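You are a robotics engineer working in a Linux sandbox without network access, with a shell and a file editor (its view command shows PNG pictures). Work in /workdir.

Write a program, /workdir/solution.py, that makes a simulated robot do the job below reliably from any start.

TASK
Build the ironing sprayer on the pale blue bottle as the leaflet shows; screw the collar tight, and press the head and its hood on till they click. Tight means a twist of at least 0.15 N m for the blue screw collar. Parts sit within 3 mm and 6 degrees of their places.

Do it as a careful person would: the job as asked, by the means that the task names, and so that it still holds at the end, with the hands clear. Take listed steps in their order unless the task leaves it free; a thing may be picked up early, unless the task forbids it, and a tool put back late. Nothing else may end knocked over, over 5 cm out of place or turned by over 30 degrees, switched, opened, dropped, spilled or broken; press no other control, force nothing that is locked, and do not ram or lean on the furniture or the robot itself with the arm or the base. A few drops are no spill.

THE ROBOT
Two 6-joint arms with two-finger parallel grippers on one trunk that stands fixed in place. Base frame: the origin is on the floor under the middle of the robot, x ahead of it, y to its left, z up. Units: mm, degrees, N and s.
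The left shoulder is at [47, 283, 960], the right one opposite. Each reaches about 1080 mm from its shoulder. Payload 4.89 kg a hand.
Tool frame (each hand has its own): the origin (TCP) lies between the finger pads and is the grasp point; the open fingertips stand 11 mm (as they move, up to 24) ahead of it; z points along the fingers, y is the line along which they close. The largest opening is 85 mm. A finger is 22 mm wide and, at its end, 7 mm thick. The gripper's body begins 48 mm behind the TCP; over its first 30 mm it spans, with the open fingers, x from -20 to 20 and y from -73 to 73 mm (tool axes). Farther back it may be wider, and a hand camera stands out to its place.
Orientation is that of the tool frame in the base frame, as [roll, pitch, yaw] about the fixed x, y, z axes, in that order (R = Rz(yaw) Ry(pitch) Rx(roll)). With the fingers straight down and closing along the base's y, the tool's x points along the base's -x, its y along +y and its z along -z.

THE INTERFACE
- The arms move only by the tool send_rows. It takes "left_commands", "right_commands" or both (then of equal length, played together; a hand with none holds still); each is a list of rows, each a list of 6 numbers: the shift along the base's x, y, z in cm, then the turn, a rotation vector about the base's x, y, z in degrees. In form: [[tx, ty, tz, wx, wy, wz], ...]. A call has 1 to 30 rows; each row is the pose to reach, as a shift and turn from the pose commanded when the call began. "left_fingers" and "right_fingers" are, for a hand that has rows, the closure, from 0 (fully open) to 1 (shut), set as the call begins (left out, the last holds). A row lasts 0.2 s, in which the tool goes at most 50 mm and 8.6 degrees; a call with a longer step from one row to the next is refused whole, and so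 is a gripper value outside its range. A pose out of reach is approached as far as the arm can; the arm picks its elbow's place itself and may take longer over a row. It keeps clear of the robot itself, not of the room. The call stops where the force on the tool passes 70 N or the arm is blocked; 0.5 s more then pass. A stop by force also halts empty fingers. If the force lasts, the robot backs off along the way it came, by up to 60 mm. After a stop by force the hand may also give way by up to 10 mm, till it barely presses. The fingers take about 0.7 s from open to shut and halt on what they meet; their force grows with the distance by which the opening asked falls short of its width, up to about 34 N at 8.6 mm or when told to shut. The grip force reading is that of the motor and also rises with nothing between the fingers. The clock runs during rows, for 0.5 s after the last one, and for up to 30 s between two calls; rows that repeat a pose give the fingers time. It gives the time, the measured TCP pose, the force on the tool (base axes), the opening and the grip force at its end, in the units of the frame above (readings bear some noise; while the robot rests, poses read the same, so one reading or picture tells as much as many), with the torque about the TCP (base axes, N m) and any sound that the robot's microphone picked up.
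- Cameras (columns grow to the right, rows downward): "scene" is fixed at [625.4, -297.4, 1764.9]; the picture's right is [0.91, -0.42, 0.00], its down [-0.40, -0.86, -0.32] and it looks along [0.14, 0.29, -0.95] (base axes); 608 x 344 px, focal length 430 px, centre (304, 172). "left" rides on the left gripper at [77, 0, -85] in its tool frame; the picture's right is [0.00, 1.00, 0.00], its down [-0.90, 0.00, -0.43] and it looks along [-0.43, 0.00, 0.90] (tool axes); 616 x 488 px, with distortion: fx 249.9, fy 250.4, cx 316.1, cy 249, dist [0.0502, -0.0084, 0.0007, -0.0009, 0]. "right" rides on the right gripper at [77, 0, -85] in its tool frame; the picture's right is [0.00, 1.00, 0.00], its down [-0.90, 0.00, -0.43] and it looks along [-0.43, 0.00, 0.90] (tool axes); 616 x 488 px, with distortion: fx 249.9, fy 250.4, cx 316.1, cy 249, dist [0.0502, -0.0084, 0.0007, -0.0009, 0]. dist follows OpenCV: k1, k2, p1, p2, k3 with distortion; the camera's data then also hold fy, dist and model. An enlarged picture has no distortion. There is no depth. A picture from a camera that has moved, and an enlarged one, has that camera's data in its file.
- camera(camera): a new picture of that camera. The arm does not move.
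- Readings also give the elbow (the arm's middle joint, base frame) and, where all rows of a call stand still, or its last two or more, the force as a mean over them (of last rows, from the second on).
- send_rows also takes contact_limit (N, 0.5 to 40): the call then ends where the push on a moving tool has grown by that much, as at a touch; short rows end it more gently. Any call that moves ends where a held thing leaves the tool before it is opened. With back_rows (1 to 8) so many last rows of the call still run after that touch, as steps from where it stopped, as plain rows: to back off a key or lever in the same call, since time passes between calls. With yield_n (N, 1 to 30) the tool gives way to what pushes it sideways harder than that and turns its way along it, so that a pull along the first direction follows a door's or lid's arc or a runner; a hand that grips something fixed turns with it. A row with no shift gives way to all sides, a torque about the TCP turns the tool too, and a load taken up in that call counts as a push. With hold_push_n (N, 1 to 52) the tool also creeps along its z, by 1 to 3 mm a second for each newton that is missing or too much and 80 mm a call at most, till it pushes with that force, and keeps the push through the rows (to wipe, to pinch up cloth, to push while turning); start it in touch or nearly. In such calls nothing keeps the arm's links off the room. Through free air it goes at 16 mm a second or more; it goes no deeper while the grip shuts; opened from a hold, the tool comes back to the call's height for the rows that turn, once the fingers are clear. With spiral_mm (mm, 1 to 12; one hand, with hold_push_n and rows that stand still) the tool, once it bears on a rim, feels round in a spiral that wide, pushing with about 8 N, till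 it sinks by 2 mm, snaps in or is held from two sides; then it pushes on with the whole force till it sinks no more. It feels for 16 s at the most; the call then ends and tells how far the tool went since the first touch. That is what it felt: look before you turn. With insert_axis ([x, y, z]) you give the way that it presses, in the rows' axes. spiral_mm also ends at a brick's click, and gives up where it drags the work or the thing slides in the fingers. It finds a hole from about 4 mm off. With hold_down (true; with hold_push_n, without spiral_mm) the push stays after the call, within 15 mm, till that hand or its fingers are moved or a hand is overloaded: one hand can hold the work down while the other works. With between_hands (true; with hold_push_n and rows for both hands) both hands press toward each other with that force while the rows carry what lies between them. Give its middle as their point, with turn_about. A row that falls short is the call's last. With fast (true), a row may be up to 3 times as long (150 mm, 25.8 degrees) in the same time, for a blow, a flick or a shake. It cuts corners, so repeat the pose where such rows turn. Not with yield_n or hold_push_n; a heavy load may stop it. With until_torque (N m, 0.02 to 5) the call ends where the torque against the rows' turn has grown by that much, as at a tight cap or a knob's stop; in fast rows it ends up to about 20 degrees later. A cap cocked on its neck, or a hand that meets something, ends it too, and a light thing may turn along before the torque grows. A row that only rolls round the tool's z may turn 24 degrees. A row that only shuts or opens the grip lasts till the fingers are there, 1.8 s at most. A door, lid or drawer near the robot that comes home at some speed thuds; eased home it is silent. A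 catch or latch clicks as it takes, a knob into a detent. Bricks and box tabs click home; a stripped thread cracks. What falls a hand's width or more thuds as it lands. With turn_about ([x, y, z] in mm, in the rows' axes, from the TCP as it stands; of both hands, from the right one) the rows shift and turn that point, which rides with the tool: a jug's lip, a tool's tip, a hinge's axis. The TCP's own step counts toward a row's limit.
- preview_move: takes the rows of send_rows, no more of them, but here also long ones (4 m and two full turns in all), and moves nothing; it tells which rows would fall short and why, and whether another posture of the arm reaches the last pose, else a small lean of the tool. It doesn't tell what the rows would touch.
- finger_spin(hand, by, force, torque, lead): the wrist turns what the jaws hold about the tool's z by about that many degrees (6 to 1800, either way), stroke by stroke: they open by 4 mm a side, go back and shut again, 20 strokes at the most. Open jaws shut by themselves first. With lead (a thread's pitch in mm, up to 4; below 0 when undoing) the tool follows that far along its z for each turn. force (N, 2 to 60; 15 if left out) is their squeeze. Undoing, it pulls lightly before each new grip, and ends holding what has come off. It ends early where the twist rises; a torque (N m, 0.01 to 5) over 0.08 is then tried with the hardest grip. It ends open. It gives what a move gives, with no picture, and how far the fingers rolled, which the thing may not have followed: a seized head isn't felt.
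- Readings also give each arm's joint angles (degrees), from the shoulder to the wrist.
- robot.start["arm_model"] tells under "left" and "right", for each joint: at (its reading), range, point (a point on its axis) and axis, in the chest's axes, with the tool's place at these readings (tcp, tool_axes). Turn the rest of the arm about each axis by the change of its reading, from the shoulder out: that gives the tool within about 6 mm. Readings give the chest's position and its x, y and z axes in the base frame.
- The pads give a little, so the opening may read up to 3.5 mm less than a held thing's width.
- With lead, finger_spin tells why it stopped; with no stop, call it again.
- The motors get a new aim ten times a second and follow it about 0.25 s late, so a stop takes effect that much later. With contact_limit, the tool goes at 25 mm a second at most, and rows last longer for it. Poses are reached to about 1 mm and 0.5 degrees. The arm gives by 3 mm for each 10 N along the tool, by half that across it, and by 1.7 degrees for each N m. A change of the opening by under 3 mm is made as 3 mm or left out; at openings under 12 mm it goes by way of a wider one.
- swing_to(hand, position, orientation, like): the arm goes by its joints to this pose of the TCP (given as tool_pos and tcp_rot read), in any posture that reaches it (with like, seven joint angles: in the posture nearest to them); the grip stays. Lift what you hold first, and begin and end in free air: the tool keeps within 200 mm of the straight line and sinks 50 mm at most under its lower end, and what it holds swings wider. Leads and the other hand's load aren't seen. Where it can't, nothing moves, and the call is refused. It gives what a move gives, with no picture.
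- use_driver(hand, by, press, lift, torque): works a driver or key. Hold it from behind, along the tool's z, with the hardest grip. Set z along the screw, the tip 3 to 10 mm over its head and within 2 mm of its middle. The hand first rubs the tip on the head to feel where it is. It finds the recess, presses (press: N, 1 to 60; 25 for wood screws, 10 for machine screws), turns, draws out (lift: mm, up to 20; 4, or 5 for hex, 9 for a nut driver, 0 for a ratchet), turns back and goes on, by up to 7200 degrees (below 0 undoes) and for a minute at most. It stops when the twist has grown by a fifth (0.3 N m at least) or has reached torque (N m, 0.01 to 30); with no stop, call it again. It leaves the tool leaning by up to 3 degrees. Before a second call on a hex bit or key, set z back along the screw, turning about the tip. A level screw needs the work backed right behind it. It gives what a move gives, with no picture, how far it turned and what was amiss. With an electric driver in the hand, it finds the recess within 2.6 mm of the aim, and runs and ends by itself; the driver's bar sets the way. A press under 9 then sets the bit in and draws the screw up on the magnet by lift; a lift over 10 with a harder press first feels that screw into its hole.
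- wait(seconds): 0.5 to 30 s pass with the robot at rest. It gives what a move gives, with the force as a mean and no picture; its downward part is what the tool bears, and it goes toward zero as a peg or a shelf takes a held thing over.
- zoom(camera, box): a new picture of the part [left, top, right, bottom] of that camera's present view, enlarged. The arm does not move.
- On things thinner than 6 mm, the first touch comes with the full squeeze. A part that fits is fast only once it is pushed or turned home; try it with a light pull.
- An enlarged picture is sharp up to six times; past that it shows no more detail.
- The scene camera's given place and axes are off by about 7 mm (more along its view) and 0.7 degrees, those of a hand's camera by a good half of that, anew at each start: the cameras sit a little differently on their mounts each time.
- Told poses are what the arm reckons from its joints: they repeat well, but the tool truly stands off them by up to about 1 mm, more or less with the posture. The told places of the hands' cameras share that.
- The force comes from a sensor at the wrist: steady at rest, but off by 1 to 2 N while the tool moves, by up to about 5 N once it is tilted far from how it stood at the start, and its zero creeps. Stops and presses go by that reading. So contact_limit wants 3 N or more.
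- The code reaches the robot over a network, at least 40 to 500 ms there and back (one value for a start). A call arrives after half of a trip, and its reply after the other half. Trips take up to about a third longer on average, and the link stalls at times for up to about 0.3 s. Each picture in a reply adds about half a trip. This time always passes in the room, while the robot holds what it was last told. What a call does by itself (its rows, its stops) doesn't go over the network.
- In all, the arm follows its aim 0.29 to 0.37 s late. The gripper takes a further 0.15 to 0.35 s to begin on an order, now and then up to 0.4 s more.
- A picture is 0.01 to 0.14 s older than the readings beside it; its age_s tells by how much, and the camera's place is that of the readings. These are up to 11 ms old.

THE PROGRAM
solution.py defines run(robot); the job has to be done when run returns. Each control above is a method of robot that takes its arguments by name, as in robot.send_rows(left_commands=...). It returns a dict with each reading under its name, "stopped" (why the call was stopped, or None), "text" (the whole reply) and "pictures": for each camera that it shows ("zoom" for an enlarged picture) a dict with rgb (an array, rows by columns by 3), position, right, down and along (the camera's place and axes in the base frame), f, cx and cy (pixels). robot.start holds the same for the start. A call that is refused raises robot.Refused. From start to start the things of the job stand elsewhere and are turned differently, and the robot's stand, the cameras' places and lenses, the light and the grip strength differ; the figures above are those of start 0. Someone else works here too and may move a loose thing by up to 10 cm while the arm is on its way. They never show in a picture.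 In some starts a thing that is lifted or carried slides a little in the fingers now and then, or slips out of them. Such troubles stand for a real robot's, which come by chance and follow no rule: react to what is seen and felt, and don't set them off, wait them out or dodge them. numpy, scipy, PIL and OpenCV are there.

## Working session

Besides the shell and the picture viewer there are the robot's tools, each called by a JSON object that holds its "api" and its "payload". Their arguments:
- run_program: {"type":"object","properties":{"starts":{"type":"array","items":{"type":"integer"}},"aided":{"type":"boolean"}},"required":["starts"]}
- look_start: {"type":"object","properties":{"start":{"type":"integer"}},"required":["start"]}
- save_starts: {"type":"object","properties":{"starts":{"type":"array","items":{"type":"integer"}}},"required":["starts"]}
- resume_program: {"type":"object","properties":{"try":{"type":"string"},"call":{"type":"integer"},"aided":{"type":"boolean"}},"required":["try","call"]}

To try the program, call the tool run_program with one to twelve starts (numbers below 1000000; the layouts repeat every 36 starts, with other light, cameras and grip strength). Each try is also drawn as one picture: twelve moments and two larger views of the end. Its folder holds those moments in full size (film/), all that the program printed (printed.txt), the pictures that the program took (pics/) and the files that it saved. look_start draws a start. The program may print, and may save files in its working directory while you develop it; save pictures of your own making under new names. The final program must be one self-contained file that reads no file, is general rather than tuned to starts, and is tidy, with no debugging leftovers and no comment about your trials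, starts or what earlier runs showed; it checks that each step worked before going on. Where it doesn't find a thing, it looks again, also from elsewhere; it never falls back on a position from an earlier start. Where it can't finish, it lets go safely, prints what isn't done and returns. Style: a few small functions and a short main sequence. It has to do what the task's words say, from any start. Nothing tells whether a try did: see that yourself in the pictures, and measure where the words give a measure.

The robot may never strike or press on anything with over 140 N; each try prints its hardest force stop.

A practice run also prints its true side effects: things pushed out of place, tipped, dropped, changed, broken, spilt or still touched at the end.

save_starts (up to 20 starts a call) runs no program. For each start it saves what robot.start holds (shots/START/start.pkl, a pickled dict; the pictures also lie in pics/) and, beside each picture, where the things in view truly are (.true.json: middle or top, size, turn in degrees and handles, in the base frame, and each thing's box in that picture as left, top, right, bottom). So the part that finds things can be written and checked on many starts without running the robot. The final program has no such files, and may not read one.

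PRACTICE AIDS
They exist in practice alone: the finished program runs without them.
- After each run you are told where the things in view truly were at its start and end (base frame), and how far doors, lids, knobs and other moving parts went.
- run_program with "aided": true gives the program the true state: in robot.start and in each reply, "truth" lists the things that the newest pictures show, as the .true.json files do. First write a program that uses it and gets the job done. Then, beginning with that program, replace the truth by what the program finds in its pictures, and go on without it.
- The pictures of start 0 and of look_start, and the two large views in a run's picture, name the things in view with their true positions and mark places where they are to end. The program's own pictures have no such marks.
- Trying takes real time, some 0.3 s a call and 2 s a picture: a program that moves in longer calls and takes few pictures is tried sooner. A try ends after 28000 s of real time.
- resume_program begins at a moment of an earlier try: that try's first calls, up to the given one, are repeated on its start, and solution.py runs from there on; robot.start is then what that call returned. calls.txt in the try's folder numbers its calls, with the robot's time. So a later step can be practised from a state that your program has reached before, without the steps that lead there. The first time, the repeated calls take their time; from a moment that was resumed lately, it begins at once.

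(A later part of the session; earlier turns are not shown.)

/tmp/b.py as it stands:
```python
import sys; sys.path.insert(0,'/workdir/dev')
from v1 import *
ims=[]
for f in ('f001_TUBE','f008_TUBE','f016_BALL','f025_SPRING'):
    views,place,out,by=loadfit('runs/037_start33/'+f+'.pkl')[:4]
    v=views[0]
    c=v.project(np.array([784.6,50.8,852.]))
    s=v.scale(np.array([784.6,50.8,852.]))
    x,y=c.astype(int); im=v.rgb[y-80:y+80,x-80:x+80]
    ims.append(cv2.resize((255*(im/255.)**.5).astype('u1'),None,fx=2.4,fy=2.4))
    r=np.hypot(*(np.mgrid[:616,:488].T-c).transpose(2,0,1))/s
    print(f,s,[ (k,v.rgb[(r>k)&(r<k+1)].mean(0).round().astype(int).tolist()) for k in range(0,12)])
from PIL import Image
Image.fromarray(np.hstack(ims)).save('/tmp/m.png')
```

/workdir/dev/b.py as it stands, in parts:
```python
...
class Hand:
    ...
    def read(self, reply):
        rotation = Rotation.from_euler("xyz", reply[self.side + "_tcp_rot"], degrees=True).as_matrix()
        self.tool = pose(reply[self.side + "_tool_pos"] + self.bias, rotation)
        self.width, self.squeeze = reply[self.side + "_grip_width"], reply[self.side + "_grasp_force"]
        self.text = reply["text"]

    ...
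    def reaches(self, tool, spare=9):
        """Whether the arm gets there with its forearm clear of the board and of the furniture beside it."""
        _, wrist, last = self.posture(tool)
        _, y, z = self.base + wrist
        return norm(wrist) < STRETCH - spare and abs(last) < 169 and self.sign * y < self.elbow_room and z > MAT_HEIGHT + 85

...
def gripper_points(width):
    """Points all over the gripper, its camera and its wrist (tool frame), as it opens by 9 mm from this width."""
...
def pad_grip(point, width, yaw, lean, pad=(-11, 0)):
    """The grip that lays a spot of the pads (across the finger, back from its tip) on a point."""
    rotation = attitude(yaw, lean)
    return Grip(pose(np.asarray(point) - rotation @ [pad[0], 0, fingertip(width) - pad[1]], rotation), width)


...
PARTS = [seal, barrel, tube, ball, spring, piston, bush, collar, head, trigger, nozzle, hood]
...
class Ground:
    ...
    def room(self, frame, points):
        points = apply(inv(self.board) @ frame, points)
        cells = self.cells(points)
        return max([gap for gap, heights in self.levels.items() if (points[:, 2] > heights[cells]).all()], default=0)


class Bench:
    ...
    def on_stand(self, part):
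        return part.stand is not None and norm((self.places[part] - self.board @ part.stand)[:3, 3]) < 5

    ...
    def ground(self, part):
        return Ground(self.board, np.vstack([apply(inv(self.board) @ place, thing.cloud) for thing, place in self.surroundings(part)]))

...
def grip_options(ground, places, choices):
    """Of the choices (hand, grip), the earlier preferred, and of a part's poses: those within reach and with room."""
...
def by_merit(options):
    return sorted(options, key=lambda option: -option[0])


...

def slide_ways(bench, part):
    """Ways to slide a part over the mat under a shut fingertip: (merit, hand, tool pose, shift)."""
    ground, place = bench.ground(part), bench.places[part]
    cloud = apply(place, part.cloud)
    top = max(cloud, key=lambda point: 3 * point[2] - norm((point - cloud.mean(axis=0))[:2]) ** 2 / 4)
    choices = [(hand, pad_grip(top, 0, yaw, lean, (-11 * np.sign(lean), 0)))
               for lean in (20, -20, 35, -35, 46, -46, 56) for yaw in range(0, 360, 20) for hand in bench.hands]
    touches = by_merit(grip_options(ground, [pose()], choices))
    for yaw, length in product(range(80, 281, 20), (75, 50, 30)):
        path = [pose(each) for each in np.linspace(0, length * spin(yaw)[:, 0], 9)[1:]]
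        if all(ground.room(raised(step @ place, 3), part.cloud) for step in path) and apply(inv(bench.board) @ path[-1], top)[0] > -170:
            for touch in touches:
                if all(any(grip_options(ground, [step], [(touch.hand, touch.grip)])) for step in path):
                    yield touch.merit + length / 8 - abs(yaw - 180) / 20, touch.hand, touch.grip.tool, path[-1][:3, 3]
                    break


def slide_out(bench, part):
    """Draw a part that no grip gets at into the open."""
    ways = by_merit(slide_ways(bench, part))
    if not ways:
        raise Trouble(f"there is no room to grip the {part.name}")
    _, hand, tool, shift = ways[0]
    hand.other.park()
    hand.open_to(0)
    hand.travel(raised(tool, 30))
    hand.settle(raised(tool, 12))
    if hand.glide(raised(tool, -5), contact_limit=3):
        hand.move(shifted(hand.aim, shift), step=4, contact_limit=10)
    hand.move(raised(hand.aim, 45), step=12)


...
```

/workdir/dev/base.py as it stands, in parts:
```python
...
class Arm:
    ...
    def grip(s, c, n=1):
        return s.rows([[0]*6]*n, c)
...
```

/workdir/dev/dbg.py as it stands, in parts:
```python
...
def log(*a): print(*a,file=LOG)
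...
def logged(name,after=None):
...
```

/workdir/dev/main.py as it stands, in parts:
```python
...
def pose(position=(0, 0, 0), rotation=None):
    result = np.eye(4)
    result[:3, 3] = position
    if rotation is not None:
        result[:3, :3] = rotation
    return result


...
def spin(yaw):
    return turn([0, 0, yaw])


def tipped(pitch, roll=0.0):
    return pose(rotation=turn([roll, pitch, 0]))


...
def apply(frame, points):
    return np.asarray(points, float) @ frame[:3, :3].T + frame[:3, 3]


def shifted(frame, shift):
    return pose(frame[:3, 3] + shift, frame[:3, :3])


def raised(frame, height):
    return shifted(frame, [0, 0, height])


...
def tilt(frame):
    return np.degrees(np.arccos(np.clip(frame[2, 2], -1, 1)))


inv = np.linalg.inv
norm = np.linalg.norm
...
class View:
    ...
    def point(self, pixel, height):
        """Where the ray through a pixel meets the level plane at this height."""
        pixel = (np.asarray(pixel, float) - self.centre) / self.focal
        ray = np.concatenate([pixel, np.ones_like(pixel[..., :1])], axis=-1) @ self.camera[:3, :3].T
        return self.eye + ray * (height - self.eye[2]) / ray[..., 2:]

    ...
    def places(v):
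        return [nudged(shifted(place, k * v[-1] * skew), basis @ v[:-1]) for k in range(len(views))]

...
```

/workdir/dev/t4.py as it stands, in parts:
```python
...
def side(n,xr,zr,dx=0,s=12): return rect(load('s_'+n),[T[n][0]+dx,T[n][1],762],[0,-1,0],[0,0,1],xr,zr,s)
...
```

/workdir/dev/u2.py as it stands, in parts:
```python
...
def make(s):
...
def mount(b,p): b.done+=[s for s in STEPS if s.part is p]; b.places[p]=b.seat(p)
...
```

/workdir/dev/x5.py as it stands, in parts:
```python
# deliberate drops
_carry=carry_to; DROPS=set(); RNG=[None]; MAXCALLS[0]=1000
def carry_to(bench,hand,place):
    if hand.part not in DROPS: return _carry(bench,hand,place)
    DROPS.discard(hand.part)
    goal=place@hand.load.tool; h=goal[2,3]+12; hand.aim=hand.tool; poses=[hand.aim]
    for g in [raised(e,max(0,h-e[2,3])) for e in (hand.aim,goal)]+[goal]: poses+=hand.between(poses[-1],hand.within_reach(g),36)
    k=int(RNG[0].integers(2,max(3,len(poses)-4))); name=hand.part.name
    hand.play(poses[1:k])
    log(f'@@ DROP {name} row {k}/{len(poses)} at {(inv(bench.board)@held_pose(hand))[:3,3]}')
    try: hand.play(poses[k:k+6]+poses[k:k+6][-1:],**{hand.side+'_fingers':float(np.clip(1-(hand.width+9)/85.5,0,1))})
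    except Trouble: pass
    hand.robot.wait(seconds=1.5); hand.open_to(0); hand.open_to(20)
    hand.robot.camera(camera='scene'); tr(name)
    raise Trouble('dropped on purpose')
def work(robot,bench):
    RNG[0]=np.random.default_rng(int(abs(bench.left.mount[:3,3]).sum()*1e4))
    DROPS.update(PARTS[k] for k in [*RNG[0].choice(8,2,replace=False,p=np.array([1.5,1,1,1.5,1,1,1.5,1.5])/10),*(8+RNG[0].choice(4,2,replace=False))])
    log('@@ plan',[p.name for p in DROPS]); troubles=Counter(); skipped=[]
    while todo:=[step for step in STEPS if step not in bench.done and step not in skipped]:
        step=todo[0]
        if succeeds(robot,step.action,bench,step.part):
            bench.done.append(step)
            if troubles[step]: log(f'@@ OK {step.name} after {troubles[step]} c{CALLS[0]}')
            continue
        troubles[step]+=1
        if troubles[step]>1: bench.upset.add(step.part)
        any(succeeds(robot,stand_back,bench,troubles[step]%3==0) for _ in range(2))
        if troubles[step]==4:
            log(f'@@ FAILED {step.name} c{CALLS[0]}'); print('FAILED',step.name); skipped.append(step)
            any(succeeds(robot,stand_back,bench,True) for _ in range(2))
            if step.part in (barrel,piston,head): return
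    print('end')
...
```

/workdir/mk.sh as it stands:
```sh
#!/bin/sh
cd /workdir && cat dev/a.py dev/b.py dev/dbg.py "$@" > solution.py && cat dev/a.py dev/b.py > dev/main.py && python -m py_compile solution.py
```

```bash
cd /workdir; cat > dev/u5.py <<'E'
from u2 import *
b=make(8)
for p in PARTS[:9]: mount(b,p)
p=trigger
for xy in ([-1,-90],[-13,-95],[8,-71],[23,-105],[54,-40]):
    q=pose(rotation=spin(90))@p.rests[0]; q=b.board@shifted(q,[*xy,0]-apply(q,p.middle)*[1,1,0]); b.places[p]=q
    g=b.ground(p); cloud=apply(q,p.cloud); top = max(cloud, key=lambda point: 3 * point[2] - norm((point - cloud.mean(axis=0))[:2]) ** 2 / 4)
    ch=[(hand, pad_grip(top, 0, yaw, lean, (-11 * np.sign(lean), 0)),yaw,lean) for lean in (20, -20, 35, -35, 46, -46, 56) for yaw in range(0, 360, 20) for hand in b.hands]
    print(xy,apply(inv(b.board),top),[(h.side[0],y,l,g.room(gr.tool,gripper_points(0))) for h,gr,y,l in ch if h.reaches(gr.tool) and h.reaches(raised(gr.tool,45))])
    print('   ',[g.room(raised(shifted(q,[-d,0,0]),3),p.cloud) for d in range(0,80,10)],len(list(slide_ways(b,p))))
E
python dev/u5.py
```

```text
[-1, -90] [ -2.5 -98.4   8.9] [('r', 160, 20, 0), ('r', 180, 20, 0), ('r', 220, 20, 0), ('r', 240, 20, 0), ('r', 0, -20, 0), ('r', 20, -20, 0), ('r', 40, -20, 0), ('r', 60, -20, 0), ('r', 340, -20, 0), ('l', 120, 35, 0), ('l', 140, 35, 0), ('r', 140, 35, 0), ('r', 160, 35, 0), ('l', 180, 35, 0), ('r', 180, 35, 0), ('l', 200, 35, 0), ('r', 220, 35, 0), ('r', 240, 35, 0), ('r', 260, 35, 0), ('l', 0, -35, 0), ('r', 0, -35, 0), ('l', 20, -35, 0), ('r', 20, -35, 0), ('r', 40, -35, 0), ('r', 60, -35, 0), ('r', 80, -35, 0), ('l', 300, -35, 0), ('l', 320, -35, 0), ('r', 320, -35, 0), ('l', 340, -35, 0), ('r', 340, -35, 0), ('l', 100, 46, 0), ('l', 120, 46, 0), ('l', 140, 46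, 0), ('r', 140, 46, 0), ('r', 160, 46, 0), ('l', 180, 46, 0), ('r', 180, 46, 0), ('l', 200, 46, 0), ('r', 220, 46, 0), ('r', 240, 46, 0), ('r', 260, 46, 0), ('l', 0, -46, 0), ('r', 0, -46, 0), ('l', 20, -46, 0), ('r', 20, -46, 0), ('r', 40, -46, 0), ('r', 60, -46, 0), ('r', 80, -46, 0), ('l', 280, -46, 0), ('l', 300, -46, 0), ('l', 320, -46, 0), ('r', 320, -46, 0), ('l', 340, -46, 0), ('r', 340, -46, 0), ('l', 100, 56, 0), ('l', 120, 56, 0), ('l', 140, 56, 0), ('r', 140, 56, 0), ('r', 160, 56, 0), ('l', 180, 56, 0), ('r', 180, 56, 0), ('l', 200, 56, 0), ('r', 220, 56, 0), ('r', 240, 56, 0), ('r', 260, 56, 0)]
    [8, 8, 8, 8, 8, 8, 8, 8] 0
[-13, -95] [ -14.5 -103.4    8.9] [('l', 140, 20, 0), ('r', 140, 20, 0), ('r', 160, 20, 0), ('r', 180, 20, 0), ('r', 220, 20, 0), ('r', 240, 20, 0), ('r', 260, 20, 0), ('r', 0, -20, 0), ('r', 20, -20, 0), ('r', 40, -20, 0), ('r', 60, -20, 0), ('r', 80, -20, 0), ('l', 320, -20, 0), ('r', 320, -20, 0), ('l', 340, -20, 0), ('r', 340, -20, 0), ('l', 100, 35, 0), ('l', 120, 35, 0), ('l', 140, 35, 0), ('r', 140, 35, 0), ('r', 160, 35, 0), ('l', 180, 35, 0), ('r', 180, 35, 0), ('l', 200, 35, 0), ('r', 220, 35, 0), ('r', 240, 35, 0), ('r', 260, 35, 0), ('l', 0, -35, 0), ('r', 0, -35, 0), ('l', 20, -35, 0), ('r', 20, -35, 0), ('r', 40, -35, 0), ('r', 60, -35, 0), ('r', 80, -35, 0), ('l', 280, -35, 0), ('l', 300, -35, 0), ('l', 320, -35, 0), ('r', 320, -35, 0), ('l', 340, -35, 0), ('r', 340, -35, 0), ('l', 100, 46, 0), ('l', 120, 46, 0), ('l', 140, 46, 0), ('r', 140, 46, 0), ('r', 160, 46, 2), ('l', 180, 46, 0), ('r', 180, 46, 0), ('l', 200, 46, 0), ('r', 220, 46, 0), ('r', 240, 46, 0), ('r', 260, 46, 0), ('l', 0, -46, 0), ('r', 0, -46, 0), ('l', 20, -46, 0), ('r', 20, -46, 0), ('r', 40, -46, 0), ('r', 60, -46, 0), ('r', 80, -46, 0), ('l', 280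, -46, 0), ('l', 300, -46, 0), ('l', 320, -46, 0), ('r', 320, -46, 0), ('l', 340, -46, 2), ('r', 340, -46, 2), ('l', 100, 56, 0), ('l', 120, 56, 0), ('l', 140, 56, 0), ('r', 140, 56, 0), ('r', 160, 56, 1), ('l', 180, 56, 3), ('r', 180, 56, 3), ('l', 200, 56, 0), ('r', 220, 56, 0), ('r', 240, 56, 0), ('r', 260, 56, 0)]
    [3, 3, 5, 8, 8, 8, 8, 8] 7
[8, -71] [  6.5 -79.4   8.9] [('r', 180, 20, 0), ('r', 220, 20, 2), ('r', 240, 20, 8), ('r', 0, -20, 0), ('r', 20, -20, 0), ('r', 40, -20, 2), ('r', 60, -20, 8), ('l', 120, 35, 0), ('l', 140, 35, 0), ('r', 160, 35, 0), ('l', 180, 35, 0), ('r', 180, 35, 0), ('l', 200, 35, 0), ('r', 220, 35, 0), ('r', 240, 35, 0), ('r', 260, 35, 0), ('l', 0, -35, 0), ('r', 0, -35, 0), ('l', 20, -35, 0), ('r', 20, -35, 0), ('r', 40, -35, 0), ('r', 60, -35, 0), ('r', 80, -35, 0), ('l', 300, -35, 0), ('l', 320, -35, 0), ('l', 340, -35, 0), ('r', 340, -35, 0), ('l', 100, 46, 0), ('l', 120, 46, 0), ('l', 140, 46, 0), ('r', 140, 46, 0), ('r', 160, 46, 0), ('l', 180, 46, 0), ('r', 180, 46, 0), ('l', 200, 46, 0), ('r', 220, 46, 0), ('r', 240, 46, 0), ('r', 260, 46, 0), ('l', 0, -46, 0), ('r', 0, -46, 0), ('l', 20, -46, 0), ('r', 20, -46, 0), ('r', 40, -46, 0), ('r', 60, -46, 0), ('r', 80, -46, 0), ('l', 280, -46, 0), ('l', 300, -46, 0), ('l', 320, -46, 0), ('r', 320, -46, 0), ('l', 340, -46, 0), ('r', 340, -46, 0), ('l', 100, 56, 0), ('l', 120, 56, 0), ('l', 140, 56, 0), ('r', 140, 56, 0), ('r', 160, 56, 0), ('l', 180, 56, 0), ('r', 180, 56, 0), ('l', 200, 56, 0), ('r', 220, 56, 0), ('r', 240, 56, 0), ('r', 260, 56, 0)]
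    [0, 0, 0, 0, 0, 0, 3, 8] 0
[23, -105] [  21.5 -113.4    8.9] [('r', 180, 20, 0), ('r', 220, 20, 0), ('r', 240, 20, 0), ('r', 0, -20, 0), ('r', 20, -20, 0), ('r', 40, -20, 0), ('r', 60, -20, 0), ('l', 120, 35, 0), ('l', 140, 35, 0), ('r', 140, 35, 0), ('r', 160, 35, 0), ('l', 180, 35, 0), ('r', 180, 35, 0), ('r', 220, 35, 0), ('r', 240, 35, 0), ('r', 260, 35, 0), ('l', 0, -35, 0), ('r', 0, -35, 0), ('r', 20, -35, 0), ('r', 40, -35, 0), ('r', 60, -35, 0), ('r', 80, -35, 0), ('l', 300, -35, 0), ('l', 320, -35, 0), ('r', 320, -35, 0), ('l', 340, -35, 0), ('r', 340, -35, 0), ('l', 120, 46, 0), ('l', 140, 46, 0), ('r', 140, 46, 0), ('r', 160, 46, 0), ('l', 180, 46, 0), ('r', 180, 46, 0), ('r', 220, 46, 0), ('r', 240, 46, 0), ('r', 260, 46, 0), ('l', 0, -46, 0), ('r', 0, -46, 0), ('r', 20, -46, 0), ('r', 40, -46, 0), ('r', 60, -46, 0), ('r', 80, -46, 0), ('l', 300, -46, 0), ('l', 320, -46, 0), ('r', 320, -46, 0), ('l', 340, -46, 0), ('r', 340, -46, 0), ('l', 120, 56, 0), ('l', 140, 56, 0), ('r', 140, 56, 0), ('r', 160, 56, 0), ('l', 180, 56, 0), ('r', 220, 56, 0), ('r', 240, 56, 0), ('r', 260, 56, 0)]
    [8, 3, 0, 0, 0, 0, 8, 8] 0
[54, -40] [ 52.5 -48.4   8.9] [('l', 140, 35, 0), ('l', 180, 35, 0), ('r', 180, 35, 0), ('r', 220, 35, 0), ('l', 0, -35, 0), ('r', 0, -35, 0), ('r', 20, -35, 0), ('r', 40, -35, 0), ('l', 320, -35, 0), ('l', 340, -35, 0), ('l', 120, 46, 0), ('l', 140, 46, 0), ('l', 180, 46, 0), ('r', 180, 46, 0), ('r', 220, 46, 0), ('r', 240, 46, 0), ('l', 0, -46, 0), ('r', 0, -46, 0), ('r', 20, -46, 0), ('r', 40, -46, 0), ('r', 60, -46, 0), ('l', 300, -46, 0), ('l', 320, -46, 0), ('l', 340, -46, 0), ('l', 120, 56, 0), ('l', 140, 56, 0), ('l', 180, 56, 0), ('r', 180, 56, 0), ('r', 220, 56, 0), ('r', 240, 56, 0)]
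    [3, 0, 0, 0, 0, 0, 0, 0] 0
```

```bash
cd /workdir; python - <<'E'
b=open('dev/b.py').read()
i=b.index('def slide_ways'); j=b.index('def slide_out')
b=b[:i]+'''def slide_ways(bench, part):
    """Ways to slide a part over the mat under a shut fingertip: (merit, hand, tool pose, shift)."""
    ground, place = bench.ground(part), bench.places[part]
    cloud = apply(place, part.cloud)
    tops = [max(cloud, key=lambda point: 12 * point[2] - norm((point - spot)[:2]) ** 2) for spot in [cloud.mean(axis=0), *cloud[:8]]]
    touches = by_merit(grip_options(ground, [pose()], [
        (hand, pad_grip(top, 0, yaw, lean, (-11 * np.sign(lean), 0)))
        for top, lean, yaw, hand in product(tops, (20, -20, 35, -35, 46, -46, 56), range(0, 360, 20), bench.hands)]))
    for yaw, length in product(range(60, 301, 15), (75, 50, 30)):
        path = [pose(shift) for shift in np.linspace(0, length * spin(yaw)[:, 0], 7)[1:]]
        if all(ground.room(raised(step @ place, 3), part.cloud) for step in path):
            for touch in touches[:60]:
                if all(any(grip_options(ground, [step], [(touch.hand, touch.grip)])) for step in path):
                    yield touch.merit + length / 8 - abs(yaw - 180) / 20, touch.hand, touch.grip.tool, path[-1][:3, 3]
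                    break


'''+b[j:]
open('dev/b.py','w').write(b)
E
./mk.sh; (python dev/u4.py ger,zle,ush,ing 0 8 > /tmp/u4a.txt 2>&1 &); python dev/u4.py ger,zle,ush,ing 12 2; sleep 15; cat /tmp/u4a.txt
```

```text
12 spring fail 3/1 0[66,-8]X 1[18,-74]>l180/30 0[68,20]>l105/75 10s
12 bush fail 1/1 2[9,-58]X 4s
12 trigger fail 4/1 2[29,-133]>r-90/75 2[5,-109]>r150/75 0[59,-51]X 4[31,-91]>l180/30 13s
12 nozzle fail 2/2 1[66,4]X 2[58,15]X 13s
2 spring fail 1/1 1[39,-58]X 13s
2 bush fail 0/0 5s
2 trigger fail 2/1 0[58,-8]X 4[70,50]>l105/75 9s
2 nozzle fail 0/0 9s
0 spring fail 1/0 0[54,31]>l90/75 9s
0 bush fail 1/0 0[63,24]>l105/75 5s
0 trigger fail 0/0 7s
0 nozzle fail 0/0 10s
8 spring fail 5/2 1[62,-7]X 1[60,34]X 0[-18,-52]>r180/75 1[22,-118]>r-90/75 0[-22,-55]>r180/75 19s
8 bush fail 2/2 0[59,21]X 2[-26,-59]X 7s
8 trigger fail 9/3 2[74,-55]X 3[66,-87]>r-75/75 0[29,-95]>r-75/75 0[-27,-77]>l180/75 2[10,-89]>r165/75 0[47,-90]>r-90/75>r-105/75 0[60,-57]X 3[14,-75]>r180/75 4[68,-61]X 28s
```

```bash
cd /workdir; python - <<'E'
b=open('dev/b.py').read()
def rep(old,new):
    global b
    assert b.count(old)==1,(b.count(old),old)
    b=b.replace(old,new)
rep("product(tops, (20, -20, 35, -35, 46, -46, 56)","product(tops, (0, 20, -20, 35, -35, 46, -46, 56)")
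rep('''        if all(ground.room(raised(step @ place, 3), part.cloud) for step in path):
''','''        stays_on_mat = -175 < apply(inv(bench.board) @ path[-1], tops[0])[0] < 95
        if stays_on_mat and all(ground.room(raised(step @ place, 3), part.cloud) for step in path):
''')
open('dev/b.py','w').write(b)
x=open('dev/x5.py').read()
x=x.replace("MAXCALLS[0]=1000","MAXCALLS[0]=1100; SLIDE=set()")
x=x.replace("DROPS.discard(hand.part)","DROPS.discard(hand.part); SLIDE.add(hand.part)")
x=x.replace("""DROPS.update(PARTS[k] for k in [*RNG[0].choice(8,2,replace=False,p=np.array([1.5,1,1,1.5,1,1,1.5,1.5])/10),*(8+RNG[0].choice(4,2,replace=False))])""",
"""DROPS.update([trigger,[head,nozzle,ball,bush,spring,ball][RNG[0].integers(6)]])""")
x+='''
_find=find
def find(bench,part):
    _find(bench,part)
    if part in SLIDE and not bench.on_stand(part):
        SLIDE.discard(part); ways=by_merit(slide_ways(bench,part))
        if ways and (part is not trigger or RNG[0].random()<.6):
            _,hand,tool,shift=ways[0]; a=apply(bench.places[part],part.middle)
            slide_out(bench,part); _find(bench,part)
            log(f'@@ SLIDE {part.name} {hand.side} lean={tilt(tool@tipped(180)):.0f} c{CALLS[0]} wanted {shift} got {apply(bench.places[part],part.middle)-a}')
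logged('slide_out')
'''
open('dev/x6.py','w').write(x)
E
./mk.sh; python dev/dry.py 4 8 | grep -v 'bottle [1689]\|reach [45]'; ./mk.sh dev/x6.py
```

```text
The sprayer is built.
4 [885. 100.] tri:R2r8 hoo:Rpr8 calls 352 11s
The sprayer is built.
8 [935.  50.] spr:R7r3 tri:R2r8 hoo:Rpr8 calls 359 11s
     reach 3 carry_to<line_up<lower_in<spring
```

{"api": "run_program", "payload": {"starts": [110,111,112,113,116,117,118,120,125,127,130,137], "aided": true}}

```text
start 110: the program ran to its end; ended at 935 s after 489 calls; force stops 0; side effects: none; picture: runs/052_start110/film.png
truly, at the start (base frame, mm): black neck seal middle [765.0, 160.0, 774.0], turned -90.0 degrees; white pump barrel middle [690.0, 147.0, 788.0], turned 31.0 degrees; long dip tube middle [765.0, 290.0, 802.0], turned -90.0 degrees; steel return spring middle [883.0, -11.0, 774.0], turned 125.0 degrees; green pump piston middle [825.0, 117.0, 785.0], turned -95.0 degrees; yellow guide bush middle [765.0, -60.0, 774.0], turned -90.0 degrees; blue trigger middle [875.0, -69.0, 806.0], turned -90.0 degrees; red spray nozzle middle [875.0, -155.0, 784.0], turned -90.0 degrees; blue screw collar middle [813.0, -143.0, 773.0], turned -109.0 degrees; white spray head middle [765.0, -209.0, 789.0], turned -90.0 degrees; blue head hood middle [817.0, -301.0, 773.0], turned 75.0 degrees
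truly, at the end (base frame, mm): black neck seal middle [884.0, 50.0, 885.0], turned 76.0 degrees; white pump barrel middle [884.0, 50.0, 867.0], turned 46.0 degrees; long dip tube middle [884.0, 50.0, 813.0], turned -102.0 degrees; green pump piston middle [884.0, 50.0, 900.0], turned -93.0 degrees; yellow guide bush middle [884.0, 50.0, 892.0], turned -92.0 degrees; blue trigger middle [860.0, -50.0, 770.0], turned -80.0 degrees; red spray nozzle middle [875.0, -155.0, 784.0], turned -90.0 degrees; blue screw collar middle [885.0, 50.0, 888.0], turned -114.0 degrees; white spray head middle [888.0, 60.0, 926.0], turned -109.0 degrees; blue head hood middle [817.0, -301.0, 773.0], turned 75.0 degrees; pale blue sprayer bottle middle [885.0, 50.0, 824.0], turned -89.0 degrees; sprayer work board middle [840.0, 50.0, 794.0], turned -90.0 degrees
truly, parts that move: top left built-in cupboard drawer slides from 0 (shut) to 353 (open) mm: 0 at the start, 0 to 0 on the way, 0 at the end; left built-in cupboard door turns from 0 (shut) to 108 (open) degrees: 0 at the start, 0 to 0 on the way, 0 at the end
te the other coordinates.
  - add one or more points to make the input full dimensional.

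start 111: the program ran to its end; ended at 436 s after 216 calls; force stops 0; side effects: none; picture: runs/052_start111/film.png
truly, at the start (base frame, mm): black neck seal middle [765.0, 210.0, 774.0], turned -90.0 degrees; white pump barrel middle [688.0, 61.0, 788.0], turned -46.0 degrees; long dip tube middle [765.0, 340.0, 802.0], turned -90.0 degrees; steel return spring middle [794.0, 39.0, 774.0], turned 154.0 degrees; green pump piston middle [838.0, 225.0, 785.0], turned -23.0 degrees; yellow guide bush middle [765.0, -10.0, 774.0], turned -90.0 degrees; blue trigger middle [875.0, -19.0, 806.0], turned -90.0 degrees; red spray nozzle middle [875.0, -105.0, 784.0], turned -90.0 degrees; blue screw collar middle [806.0, -76.0, 773.0], turned -134.0 degrees; white spray head middle [765.0, -159.0, 789.0], turned -90.0 degrees; blue head hood middle [822.0, -155.0, 773.0], turned 132.0 degrees
truly, at the end (base frame, mm): black neck seal middle [885.0, 99.0, 885.0], turned -93.0 degrees; white pump barrel middle [885.0, 99.0, 867.0], turned -72.0 degrees; long dip tube middle [884.0, 100.0, 813.0], turned -106.0 degrees; steel return spring middle [777.0, 40.0, 768.0], turned 91.0 degrees; green pump piston middle [838.0, 225.0, 785.0], turned -23.0 degrees; yellow guide bush middle [765.0, -10.0, 774.0], turned -90.0 degrees; blue trigger middle [875.0, -19.0, 806.0], turned -90.0 degrees; red spray nozzle middle [875.0, -105.0, 784.0], turned -90.0 degrees; blue screw collar middle [806.0, -76.0, 773.0], turned -134.0 degrees; white spray head middle [765.0, -159.0, 789.0], turned -90.0 degrees; blue head hood middle [822.0, -155.0, 773.0], turned 132.0 degrees; pale blue sprayer bottle middle [885.0, 100.0, 824.0], turned -90.0 degrees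; sprayer work board middle [840.0, 100.0, 794.0], turned -90.0 degrees
truly, parts that move: top left built-in cupboard drawer slides from 0 (shut) to 353 (open) mm: 0 at the start, 0 to 0 on the way, 0 at the end; left built-in cupboard door turns from 0 (shut) to 108 (open) degrees: 0 at the start, 0 to 0 on the way, 0 at the end
te the other coordinates.
  - add one or more points to make the input full dimensional.

start 112: the program ran to its end; ended at 915 s after 461 calls; force stops 0; side effects: none; picture: runs/052_start112/film.png
truly, at the start (base frame, mm): black neck seal middle [765.0, 210.0, 774.0], turned -90.0 degrees; white pump barrel middle [765.0, 275.0, 788.0], turned -90.0 degrees; long dip tube middle [765.0, 340.0, 802.0], turned -90.0 degrees; steel return spring middle [811.0, 208.0, 774.0], turned 15.0 degrees; green pump piston middle [864.0, 159.0, 785.0], turned 87.0 degrees; yellow guide bush middle [765.0, -10.0, 774.0], turned -90.0 degrees; blue trigger middle [875.0, -19.0, 806.0], turned -90.0 degrees; red spray nozzle middle [875.0, -105.0, 784.0], turned -90.0 degrees; blue screw collar middle [802.0, -246.0, 773.0], turned 169.0 degrees; white spray head middle [765.0, -159.0, 789.0], turned -90.0 degrees; blue head hood middle [825.0, -155.0, 773.0], turned 17.0 degrees
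truly, at the end (base frame, mm): black neck seal middle [886.0, 100.0, 885.0], turned 90.0 degrees; white pump barrel middle [885.0, 100.0, 867.0], turned -25.0 degrees; long dip tube middle [885.0, 100.0, 813.0], turned -82.0 degrees; steel return spring middle [885.0, 99.0, 865.0], turned 11.0 degrees; green pump piston middle [886.0, 100.0, 900.0], turned 133.0 degrees; yellow guide bush middle [886.0, 100.0, 892.0], turned -88.0 degrees; blue trigger middle [876.0, 8.0, 767.0], turned 68.0 degrees; red spray nozzle middle [875.0, -105.0, 784.0], turned -90.0 degrees; blue screw collar middle [885.0, 100.0, 888.0], turned 170.0 degrees; white spray head middle [893.0, 108.0, 926.0], turned -133.0 degrees; blue head hood middle [825.0, -155.0, 773.0], turned 17.0 degrees; pale blue sprayer bottle middle [885.0, 100.0, 824.0], turned -90.0 degrees; sprayer work board middle [840.0, 100.0, 794.0], turned -90.0 degrees
truly, parts that move: top left built-in cupboard drawer slides from 0 (shut) to 353 (open) mm: 0 at the start, 0 to 0 on the way, 0 at the end; left built-in cupboard door turns from 0 (shut) to 108 (open) degrees: 0 at the start, 0 to 0 on the way, 0 at the end; right built-in cupboard door turns from 0 (shut) to 108 (open) degrees: 0 at the start, 0 to 0 on the way, 0 at the end
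te the other coordinates.
  - add one or more points to make the input full dimensional.

start 113: the program ran to its end; ended at 1800 s after 809 calls; force stops 0; side effects: none; picture: runs/052_start113/film.png
truly, at the start (base frame, mm): black neck seal middle [665.0, 110.0, 774.0], turned -90.0 degrees; white pump barrel middle [606.0, 134.0, 788.0], turned 65.0 degrees; long dip tube middle [665.0, 240.0, 802.0], turned -90.0 degrees; steel valve ball middle [770.0, 120.0, 782.0], turned -90.0 degrees; steel return spring middle [713.0, -14.0, 774.0], turned 129.0 degrees; green pump piston middle [701.0, 133.0, 785.0], turned -85.0 degrees; yellow guide bush middle [665.0, -110.0, 774.0], turned -90.0 degrees; blue trigger middle [775.0, -119.0, 806.0], turned -90.0 degrees; red spray nozzle middle [775.0, -205.0, 784.0], turned -90.0 degrees; blue screw collar middle [644.0, -177.0, 773.0], turned -105.0 degrees; white spray head middle [665.0, -259.0, 789.0], turned -90.0 degrees; blue head hood middle [792.0, -311.0, 773.0], turned 38.0 degrees; pale blue sprayer bottle middle [785.0, 0.0, 824.0], turned -90.0 degrees; sprayer work board middle [740.0, 0.0, 794.0], turned -90.0 degrees
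truly, at the end (base frame, mm): black neck seal middle [785.0, 1.0, 885.0], turned 24.0 degrees; white pump barrel middle [785.0, 1.0, 867.0], turned 72.0 degrees; long dip tube middle [785.0, 1.0, 813.0], turned -112.0 degrees; steel return spring middle [785.0, 0.0, 865.0], turned 136.0 degrees; green pump piston middle [785.0, 1.0, 900.0], turned -86.0 degrees; yellow guide bush middle [785.0, 1.0, 892.0], turned -91.0 degrees; blue trigger middle [785.0, 27.0, 912.0], turned -91.0 degrees; red spray nozzle middle [786.0, 36.0, 931.0], turned -91.0 degrees; blue screw collar middle [785.0, 0.0, 888.0], turned -170.0 degrees; white spray head middle [785.0, 12.0, 927.0], turned -91.0 degrees; blue head hood middle [785.0, -4.0, 934.0], turned -91.0 degrees; pale blue sprayer bottle middle [785.0, 0.0, 824.0], turned -90.0 degrees; sprayer work board middle [740.0, 0.0, 794.0], turned -90.0 degrees; sprayer leaflet middle [1110.0, 0.0, 883.0], turned -90.0 degrees
truly, parts that move: top left built-in cupboard drawer slides from 0 (shut) to 353 (open) mm: 0 at the start, 0 to 0 on the way, 0 at the end; left built-in cupboard door turns from 0 (shut) to 108 (open) degrees: 0 at the start, 0 to 0 on the way, 0 at the end
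FAILED put on the ball
end

start 116: the program ran to its end; ended at 1985 s after 859 calls; force stops 0; side effects: none; picture: runs/052_start116/film.png
truly, at the start (base frame, mm): black neck seal middle [815.0, 160.0, 774.0], turned -90.0 degrees; white pump barrel middle [737.0, 156.0, 788.0], turned 72.0 degrees; long dip tube middle [815.0, 290.0, 802.0], turned -90.0 degrees; steel return spring middle [884.0, 24.0, 774.0], turned -95.0 degrees; green pump piston middle [866.0, 126.0, 785.0], turned -57.0 degrees; yellow guide bush middle [815.0, -60.0, 774.0], turned -90.0 degrees; blue trigger middle [925.0, -69.0, 806.0], turned -90.0 degrees; red spray nozzle middle [925.0, -155.0, 784.0], turned -90.0 degrees; blue screw collar middle [846.0, -144.0, 773.0], turned 103.0 degrees; white spray head middle [815.0, -209.0, 789.0], turned -90.0 degrees; blue head hood middle [896.0, -297.0, 773.0], turned 32.0 degrees
truly, at the end (base frame, mm): black neck seal middle [935.0, 50.0, 885.0], turned -33.0 degrees; white pump barrel middle [935.0, 50.0, 867.0], turned 80.0 degrees; long dip tube middle [936.0, 49.0, 813.0], turned -96.0 degrees; steel return spring middle [936.0, 49.0, 865.0], turned -65.0 degrees; green pump piston middle [935.0, 50.0, 900.0], turned -9.0 degrees; yellow guide bush middle [935.0, 50.0, 892.0], turned -96.0 degrees; blue trigger middle [966.0, -82.0, 770.0], turned -126.0 degrees; red spray nozzle middle [936.0, 85.0, 931.0], turned -92.0 degrees; blue screw collar middle [935.0, 50.0, 888.0], turned 136.0 degrees; white spray head middle [935.0, 61.0, 927.0], turned -91.0 degrees; blue head hood middle [935.0, 45.0, 934.0], turned -91.0 degrees; pale blue sprayer bottle middle [935.0, 50.0, 824.0], turned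 -89.0 degrees; sprayer work board middle [890.0, 50.0, 794.0], turned -90.0 degrees
truly, parts that move: top left built-in cupboard drawer slides from 0 (shut) to 353 (open) mm: 0 at the start, 0 to 0 on the way, 0 at the end; left built-in cupboard door turns from 0 (shut) to 108 (open) degrees: 0 at the start, 0 to 0 on the way, 0 at the end
FAILED slide on the trigger
end

start 117: the program ran to its end; ended at 357 s after 179 calls; force stops 0; side effects: none; picture: runs/052_start117/film.png
truly, at the start (base frame, mm): black neck seal middle [715.0, 260.0, 774.0], turned -90.0 degrees; white pump barrel middle [650.0, 221.0, 788.0], turned 77.0 degrees; long dip tube middle [715.0, 390.0, 802.0], turned -90.0 degrees; steel valve ball middle [820.0, 270.0, 782.0], turned -90.0 degrees; steel return spring middle [753.0, 184.0, 774.0], turned -91.0 degrees; green pump piston middle [799.0, 299.0, 785.0], turned -132.0 degrees; yellow guide bush middle [715.0, 40.0, 774.0], turned -90.0 degrees; blue trigger middle [825.0, 31.0, 806.0], turned -90.0 degrees; red spray nozzle middle [825.0, -55.0, 784.0], turned -90.0 degrees; blue screw collar middle [763.0, -72.0, 773.0], turned 147.0 degrees; white spray head middle [715.0, -109.0, 789.0], turned -90.0 degrees; blue head hood middle [710.0, -216.0, 773.0], turned 45.0 degrees
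truly, at the end (base frame, mm): black neck seal middle [835.0, 150.0, 885.0], turned -60.0 degrees; white pump barrel middle [835.0, 150.0, 867.0], turned 81.0 degrees; long dip tube middle [835.0, 150.0, 813.0], turned -78.0 degrees; steel valve ball middle [864.0, 267.0, 766.0], turned -75.0 degrees; steel return spring middle [753.0, 184.0, 774.0], turned -91.0 degrees; green pump piston middle [799.0, 299.0, 785.0], turned -132.0 degrees; yellow guide bush middle [715.0, 40.0, 774.0], turned -90.0 degrees; blue trigger middle [825.0, 31.0, 806.0], turned -90.0 degrees; red spray nozzle middle [825.0, -55.0, 784.0], turned -90.0 degrees; blue screw collar middle [763.0, -72.0, 773.0], turned 147.0 degrees; white spray head middle [715.0, -109.0, 789.0], turned -90.0 degrees; blue head hood middle [710.0, -216.0, 773.0], turned 45.0 degrees; pale blue sprayer bottle middle [835.0, 150.0, 824.0], turned -90.0 degrees; sprayer work board middle [790.0, 150.0, 794.0], turned -90.0 degrees
truly, parts that move: top left built-in cupboard drawer slides from 0 (shut) to 353 (open) mm: 0 at the start, 0 to 0 on the way, 0 at the end
te the other coordinates.
  - add one or more points to make the input full dimensional.

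start 118: the program ran to its end; ended at 1166 s after 644 calls; force stops 0; side effects: none; picture: runs/052_start118/film.png
truly, at the start (base frame, mm): black neck seal middle [715.0, 110.0, 774.0], turned -90.0 degrees; white pump barrel middle [693.0, 39.0, 788.0], turned -126.0 degrees; long dip tube middle [715.0, 240.0, 802.0], turned -90.0 degrees; steel valve ball middle [820.0, 120.0, 782.0], turned -90.0 degrees; steel return spring middle [857.0, 120.0, 774.0], turned -117.0 degrees; green pump piston middle [790.0, -68.0, 785.0], turned -28.0 degrees; yellow guide bush middle [715.0, -110.0, 774.0], turned -90.0 degrees; blue trigger middle [825.0, -119.0, 806.0], turned -90.0 degrees; red spray nozzle middle [825.0, -205.0, 784.0], turned -90.0 degrees; blue screw collar middle [762.0, -198.0, 773.0], turned 152.0 degrees; white spray head middle [715.0, -259.0, 789.0], turned -90.0 degrees; blue head hood middle [762.0, -304.0, 773.0], turned -21.0 degrees; pale blue sprayer bottle middle [835.0, 0.0, 824.0], turned -90.0 degrees; sprayer work board middle [790.0, 0.0, 794.0], turned -90.0 degrees
truly, at the end (base frame, mm): black neck seal middle [835.0, 0.0, 885.0], turned -91.0 degrees; white pump barrel middle [836.0, 0.0, 867.0], turned -121.0 degrees; long dip tube middle [835.0, 0.0, 813.0], turned -91.0 degrees; steel return spring middle [836.0, 0.0, 865.0], turned -117.0 degrees; green pump piston middle [835.0, 1.0, 900.0], turned -31.0 degrees; yellow guide bush middle [836.0, 0.0, 892.0], turned -91.0 degrees; blue trigger middle [835.0, 27.0, 910.0], turned -90.0 degrees; red spray nozzle middle [836.0, 38.0, 929.0], turned -90.0 degrees; blue screw collar middle [835.0, 0.0, 888.0], turned 146.0 degrees; white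 spray head middle [836.0, 13.0, 926.0], turned -90.0 degrees; blue head hood middle [836.0, -2.0, 934.0], turned -90.0 degrees; pale blue sprayer bottle middle [835.0, 0.0, 824.0], turned -91.0 degrees; sprayer work board middle [790.0, 0.0, 794.0], turned -90.0 degrees; sprayer leaflet middle [1160.0, 0.0, 883.0], turned -90.0 degrees
truly, parts that move: top left built-in cupboard drawer slides from 0 (shut) to 353 (open) mm: 0 at the start, 0 to 0 on the way, 0 at the end; left built-in cupboard door turns from 0 (shut) to 108 (open) degrees: 0 at the start, 0 to 0 on the way, 0 at the end
end

start 120: the program ran to its end; ended at 468 s after 218 calls; force stops 0; side effects: none; picture: runs/052_start120/film.png
truly, at the start (base frame, mm): black neck seal middle [765.0, 260.0, 774.0], turned -90.0 degrees; white pump barrel middle [730.0, 200.0, 788.0], turned 1.0 degrees; long dip tube middle [765.0, 390.0, 802.0], turned -90.0 degrees; steel valve ball middle [870.0, 270.0, 782.0], turned -90.0 degrees; steel return spring middle [831.0, 212.0, 774.0], turned 132.0 degrees; green pump piston middle [787.0, 114.0, 785.0], turned -145.0 degrees; yellow guide bush middle [765.0, 40.0, 774.0], turned -90.0 degrees; blue trigger middle [875.0, 31.0, 806.0], turned -90.0 degrees; red spray nozzle middle [875.0, -55.0, 784.0], turned -90.0 degrees; blue screw collar middle [747.0, -9.0, 773.0], turned 159.0 degrees; white spray head middle [765.0, -109.0, 789.0], turned -90.0 degrees; blue head hood middle [836.0, -190.0, 773.0], turned -154.0 degrees
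truly, at the end (base frame, mm): black neck seal middle [885.0, 150.0, 885.0], turned -69.0 degrees; white pump barrel middle [885.0, 150.0, 867.0], turned 10.0 degrees; long dip tube middle [885.0, 150.0, 813.0], turned -113.0 degrees; steel return spring middle [834.0, 204.0, 774.0], turned 135.0 degrees; green pump piston middle [787.0, 114.0, 785.0], turned -145.0 degrees; yellow guide bush middle [765.0, 40.0, 774.0], turned -90.0 degrees; blue trigger middle [875.0, 31.0, 806.0], turned -90.0 degrees; red spray nozzle middle [875.0, -55.0, 784.0], turned -90.0 degrees; blue screw collar middle [747.0, -9.0, 773.0], turned 159.0 degrees; white spray head middle [765.0, -109.0, 789.0], turned -90.0 degrees; blue head hood middle [836.0, -190.0, 773.0], turned -154.0 degrees; pale blue sprayer bottle middle [885.0, 150.0, 824.0], turned -90.0 degrees; sprayer work board middle [840.0, 150.0, 794.0], turned -90.0 degrees
truly, parts that move: top left built-in cupboard drawer slides from 0 (shut) to 353 (open) mm: 0 at the start, 0 to 0 on the way, 0 at the end
te the other coordinates.
  - add one or more points to make the input full dimensional.

start 125: the program ran to its end; ended at 354 s after 175 calls; force stops 0; side effects: none; picture: runs/052_start125/film.png
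truly, at the start (base frame, mm): black neck seal middle [815.0, 160.0, 774.0], turned -90.0 degrees; white pump barrel middle [773.0, 16.0, 788.0], turned 120.0 degrees; long dip tube middle [815.0, 290.0, 802.0], turned -90.0 degrees; steel return spring middle [846.0, 116.0, 774.0], turned 74.0 degrees; green pump piston middle [878.0, 55.0, 785.0], turned -168.0 degrees; yellow guide bush middle [815.0, -60.0, 774.0], turned -90.0 degrees; blue trigger middle [925.0, -69.0, 806.0], turned -90.0 degrees; red spray nozzle middle [925.0, -155.0, 784.0], turned -90.0 degrees; blue screw collar middle [791.0, -116.0, 773.0], turned -78.0 degrees; white spray head middle [815.0, -209.0, 789.0], turned -90.0 degrees; blue head hood middle [956.0, -304.0, 773.0], turned -31.0 degrees
truly, at the end (base frame, mm): black neck seal middle [935.0, 50.0, 885.0], turned -90.0 degrees; white pump barrel middle [935.0, 50.0, 867.0], turned 101.0 degrees; long dip tube middle [935.0, 50.0, 813.0], turned -112.0 degrees; steel valve ball middle [911.0, 159.0, 766.0], turned -33.0 degrees; steel return spring middle [846.0, 116.0, 774.0], turned 74.0 degrees; green pump piston middle [878.0, 55.0, 785.0], turned -168.0 degrees; yellow guide bush middle [815.0, -60.0, 774.0], turned -90.0 degrees; blue trigger middle [925.0, -69.0, 806.0], turned -90.0 degrees; red spray nozzle middle [925.0, -155.0, 784.0], turned -90.0 degrees; blue screw collar middle [791.0, -116.0, 773.0], turned -78.0 degrees; white spray head middle [815.0, -209.0, 789.0], turned -90.0 degrees; blue head hood middle [956.0, -304.0, 773.0], turned -31.0 degrees; pale blue sprayer bottle middle [935.0, 50.0, 824.0], turned -90.0 degrees; sprayer work board middle [890.0, 50.0, 794.0], turned -90.0 degrees
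truly, parts that move: top left built-in cupboard drawer slides from 0 (shut) to 353 (open) mm: 0 at the start, 0 to 0 on the way, 0 at the end
te the other coordinates.
  - add one or more points to make the input full dimensional.

start 127: the program ran to its end; ended at 1138 s after 585 calls; force stops 0; side effects: none; picture: runs/052_start127/film.png
truly, at the start (base frame, mm): black neck seal middle [665.0, 210.0, 774.0], turned -90.0 degrees; white pump barrel middle [615.0, 233.0, 788.0], turned -28.0 degrees; long dip tube middle [665.0, 340.0, 802.0], turned -90.0 degrees; steel return spring middle [821.0, 173.0, 774.0], turned -75.0 degrees; green pump piston middle [814.0, 49.0, 785.0], turned -105.0 degrees; yellow guide bush middle [665.0, -10.0, 774.0], turned -90.0 degrees; blue trigger middle [775.0, -19.0, 806.0], turned -90.0 degrees; red spray nozzle middle [775.0, -105.0, 784.0], turned -90.0 degrees; blue screw collar middle [721.0, -136.0, 773.0], turned 124.0 degrees; white spray head middle [665.0, -159.0, 789.0], turned -90.0 degrees; blue head hood middle [642.0, -74.0, 773.0], turned 39.0 degrees; pale blue sprayer bottle middle [785.0, 100.0, 824.0], turned -90.0 degrees; sprayer work board middle [740.0, 100.0, 794.0], turned -90.0 degrees
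truly, at the end (base frame, mm): black neck seal middle [785.0, 100.0, 885.0], turned 31.0 degrees; white pump barrel middle [785.0, 100.0, 867.0], turned -26.0 degrees; long dip tube middle [785.0, 99.0, 813.0], turned -107.0 degrees; steel return spring middle [785.0, 99.0, 865.0], turned -17.0 degrees; green pump piston middle [785.0, 100.0, 900.0], turned -148.0 degrees; yellow guide bush middle [785.0, 100.0, 892.0], turned -93.0 degrees; blue trigger middle [785.0, 128.0, 910.0], turned -91.0 degrees; red spray nozzle middle [783.0, -70.0, 771.0], turned 176.0 degrees; blue screw collar middle [785.0, 100.0, 888.0], turned 130.0 degrees; white spray head middle [785.0, 113.0, 926.0], turned -91.0 degrees; blue head hood middle [641.0, -74.0, 773.0], turned 39.0 degrees; pale blue sprayer bottle middle [785.0, 100.0, 824.0], turned -91.0 degrees; sprayer work board middle [740.0, 100.0, 794.0], turned -90.0 degrees
truly, parts that move: top left built-in cupboard drawer slides from 0 (shut) to 353 (open) mm: 0 at the start, 0 to 0 on the way, 0 at the end; left built-in cupboard door turns from 0 (shut) to 108 (open) degrees: 0 at the start, 0 to 0 on the way, 0 at the end
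te the other coordinates.
  - add one or more points to make the input full dimensional.

start 130: the program ran to its end; ended at 985 s after 470 calls; force stops 0; side effects: none; picture: runs/052_start130/film.png
truly, at the start (base frame, mm): black neck seal middle [665.0, 260.0, 774.0], turned -90.0 degrees; white pump barrel middle [619.0, 191.0, 788.0], turned 112.0 degrees; long dip tube middle [665.0, 390.0, 802.0], turned -90.0 degrees; steel valve ball middle [770.0, 270.0, 782.0], turned -90.0 degrees; steel return spring middle [725.0, 81.0, 774.0], turned -97.0 degrees; green pump piston middle [811.0, 297.0, 785.0], turned -154.0 degrees; yellow guide bush middle [665.0, 40.0, 774.0], turned -90.0 degrees; blue trigger middle [775.0, 31.0, 806.0], turned -90.0 degrees; red spray nozzle middle [775.0, -55.0, 784.0], turned -90.0 degrees; blue screw collar middle [714.0, -14.0, 773.0], turned 22.0 degrees; white spray head middle [665.0, -109.0, 789.0], turned -90.0 degrees; blue head hood middle [724.0, -137.0, 773.0], turned -164.0 degrees
truly, at the end (base frame, mm): black neck seal middle [785.0, 150.0, 885.0], turned -93.0 degrees; white pump barrel middle [785.0, 150.0, 867.0], turned 112.0 degrees; long dip tube middle [785.0, 150.0, 813.0], turned -99.0 degrees; steel return spring middle [786.0, 150.0, 865.0], turned -97.0 degrees; green pump piston middle [785.0, 150.0, 900.0], turned -164.0 degrees; yellow guide bush middle [786.0, 150.0, 892.0], turned -98.0 degrees; blue trigger middle [779.0, 51.0, 770.0], turned -108.0 degrees; red spray nozzle middle [775.0, -55.0, 784.0], turned -90.0 degrees; blue screw collar middle [785.0, 149.0, 888.0], turned 20.0 degrees; white spray head middle [786.0, 161.0, 926.0], turned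 -91.0 degrees; blue head hood middle [724.0, -137.0, 773.0], turned -164.0 degrees; pale blue sprayer bottle middle [785.0, 149.0, 824.0], turned -91.0 degrees; sprayer work board middle [740.0, 150.0, 794.0], turned -90.0 degrees
truly, parts that move: top left built-in cupboard drawer slides from 0 (shut) to 353 (open) mm: 0 at the start, 0 to 0 on the way, 0 at the end; left built-in cupboard door turns from 0 (shut) to 108 (open) degrees: 0 at the start, 0 to 0 on the way, 0 at the end
te the other coordinates.
  - add one or more points to make the input full dimensional.

start 137: the program ran to its end; ended at 429 s after 210 calls; force stops 0; side effects: none; picture: runs/052_start137/film.png
truly, at the start (base frame, mm): black neck seal middle [815.0, 110.0, 774.0], turned -90.0 degrees; white pump barrel middle [752.0, -138.0, 788.0], turned 77.0 degrees; long dip tube middle [815.0, 240.0, 802.0], turned -90.0 degrees; steel return spring middle [901.0, -53.0, 774.0], turned -150.0 degrees; green pump piston middle [864.0, 36.0, 785.0], turned 79.0 degrees; yellow guide bush middle [815.0, -110.0, 774.0], turned -90.0 degrees; blue trigger middle [925.0, -119.0, 806.0], turned -90.0 degrees; red spray nozzle middle [925.0, -205.0, 784.0], turned -90.0 degrees; blue screw collar middle [815.0, -180.0, 773.0], turned -90.0 degrees; white spray head middle [815.0, -259.0, 789.0], turned -90.0 degrees; blue head hood middle [881.0, -218.0, 773.0], turned 96.0 degrees
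truly, at the end (base frame, mm): black neck seal middle [935.0, 0.0, 885.0], turned -90.0 degrees; white pump barrel middle [934.0, 0.0, 867.0], turned 75.0 degrees; long dip tube middle [934.0, 0.0, 813.0], turned -94.0 degrees; steel return spring middle [874.0, -54.0, 768.0], turned 51.0 degrees; green pump piston middle [864.0, 36.0, 785.0], turned 79.0 degrees; yellow guide bush middle [815.0, -110.0, 774.0], turned -90.0 degrees; blue trigger middle [925.0, -119.0, 806.0], turned -90.0 degrees; red spray nozzle middle [925.0, -205.0, 784.0], turned -90.0 degrees; blue screw collar middle [815.0, -180.0, 773.0], turned -90.0 degrees; white spray head middle [815.0, -259.0, 789.0], turned -90.0 degrees; blue head hood middle [881.0, -218.0, 773.0], turned 96.0 degrees; pale blue sprayer bottle middle [935.0, 0.0, 824.0], turned -90.0 degrees; sprayer work board middle [890.0, 0.0, 794.0], turned -90.0 degrees
truly, parts that move: top left built-in cupboard drawer slides from 0 (shut) to 353 (open) mm: 0 at the start, 0 to 0 on the way, 0 at the end; left built-in cupboard door turns from 0 (shut) to 108 (open) degrees: 0 at the start, 0 to 0 on the way, 0 at the end
te the other coordinates.
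  - add one or more points to make the input full dimensional.
```

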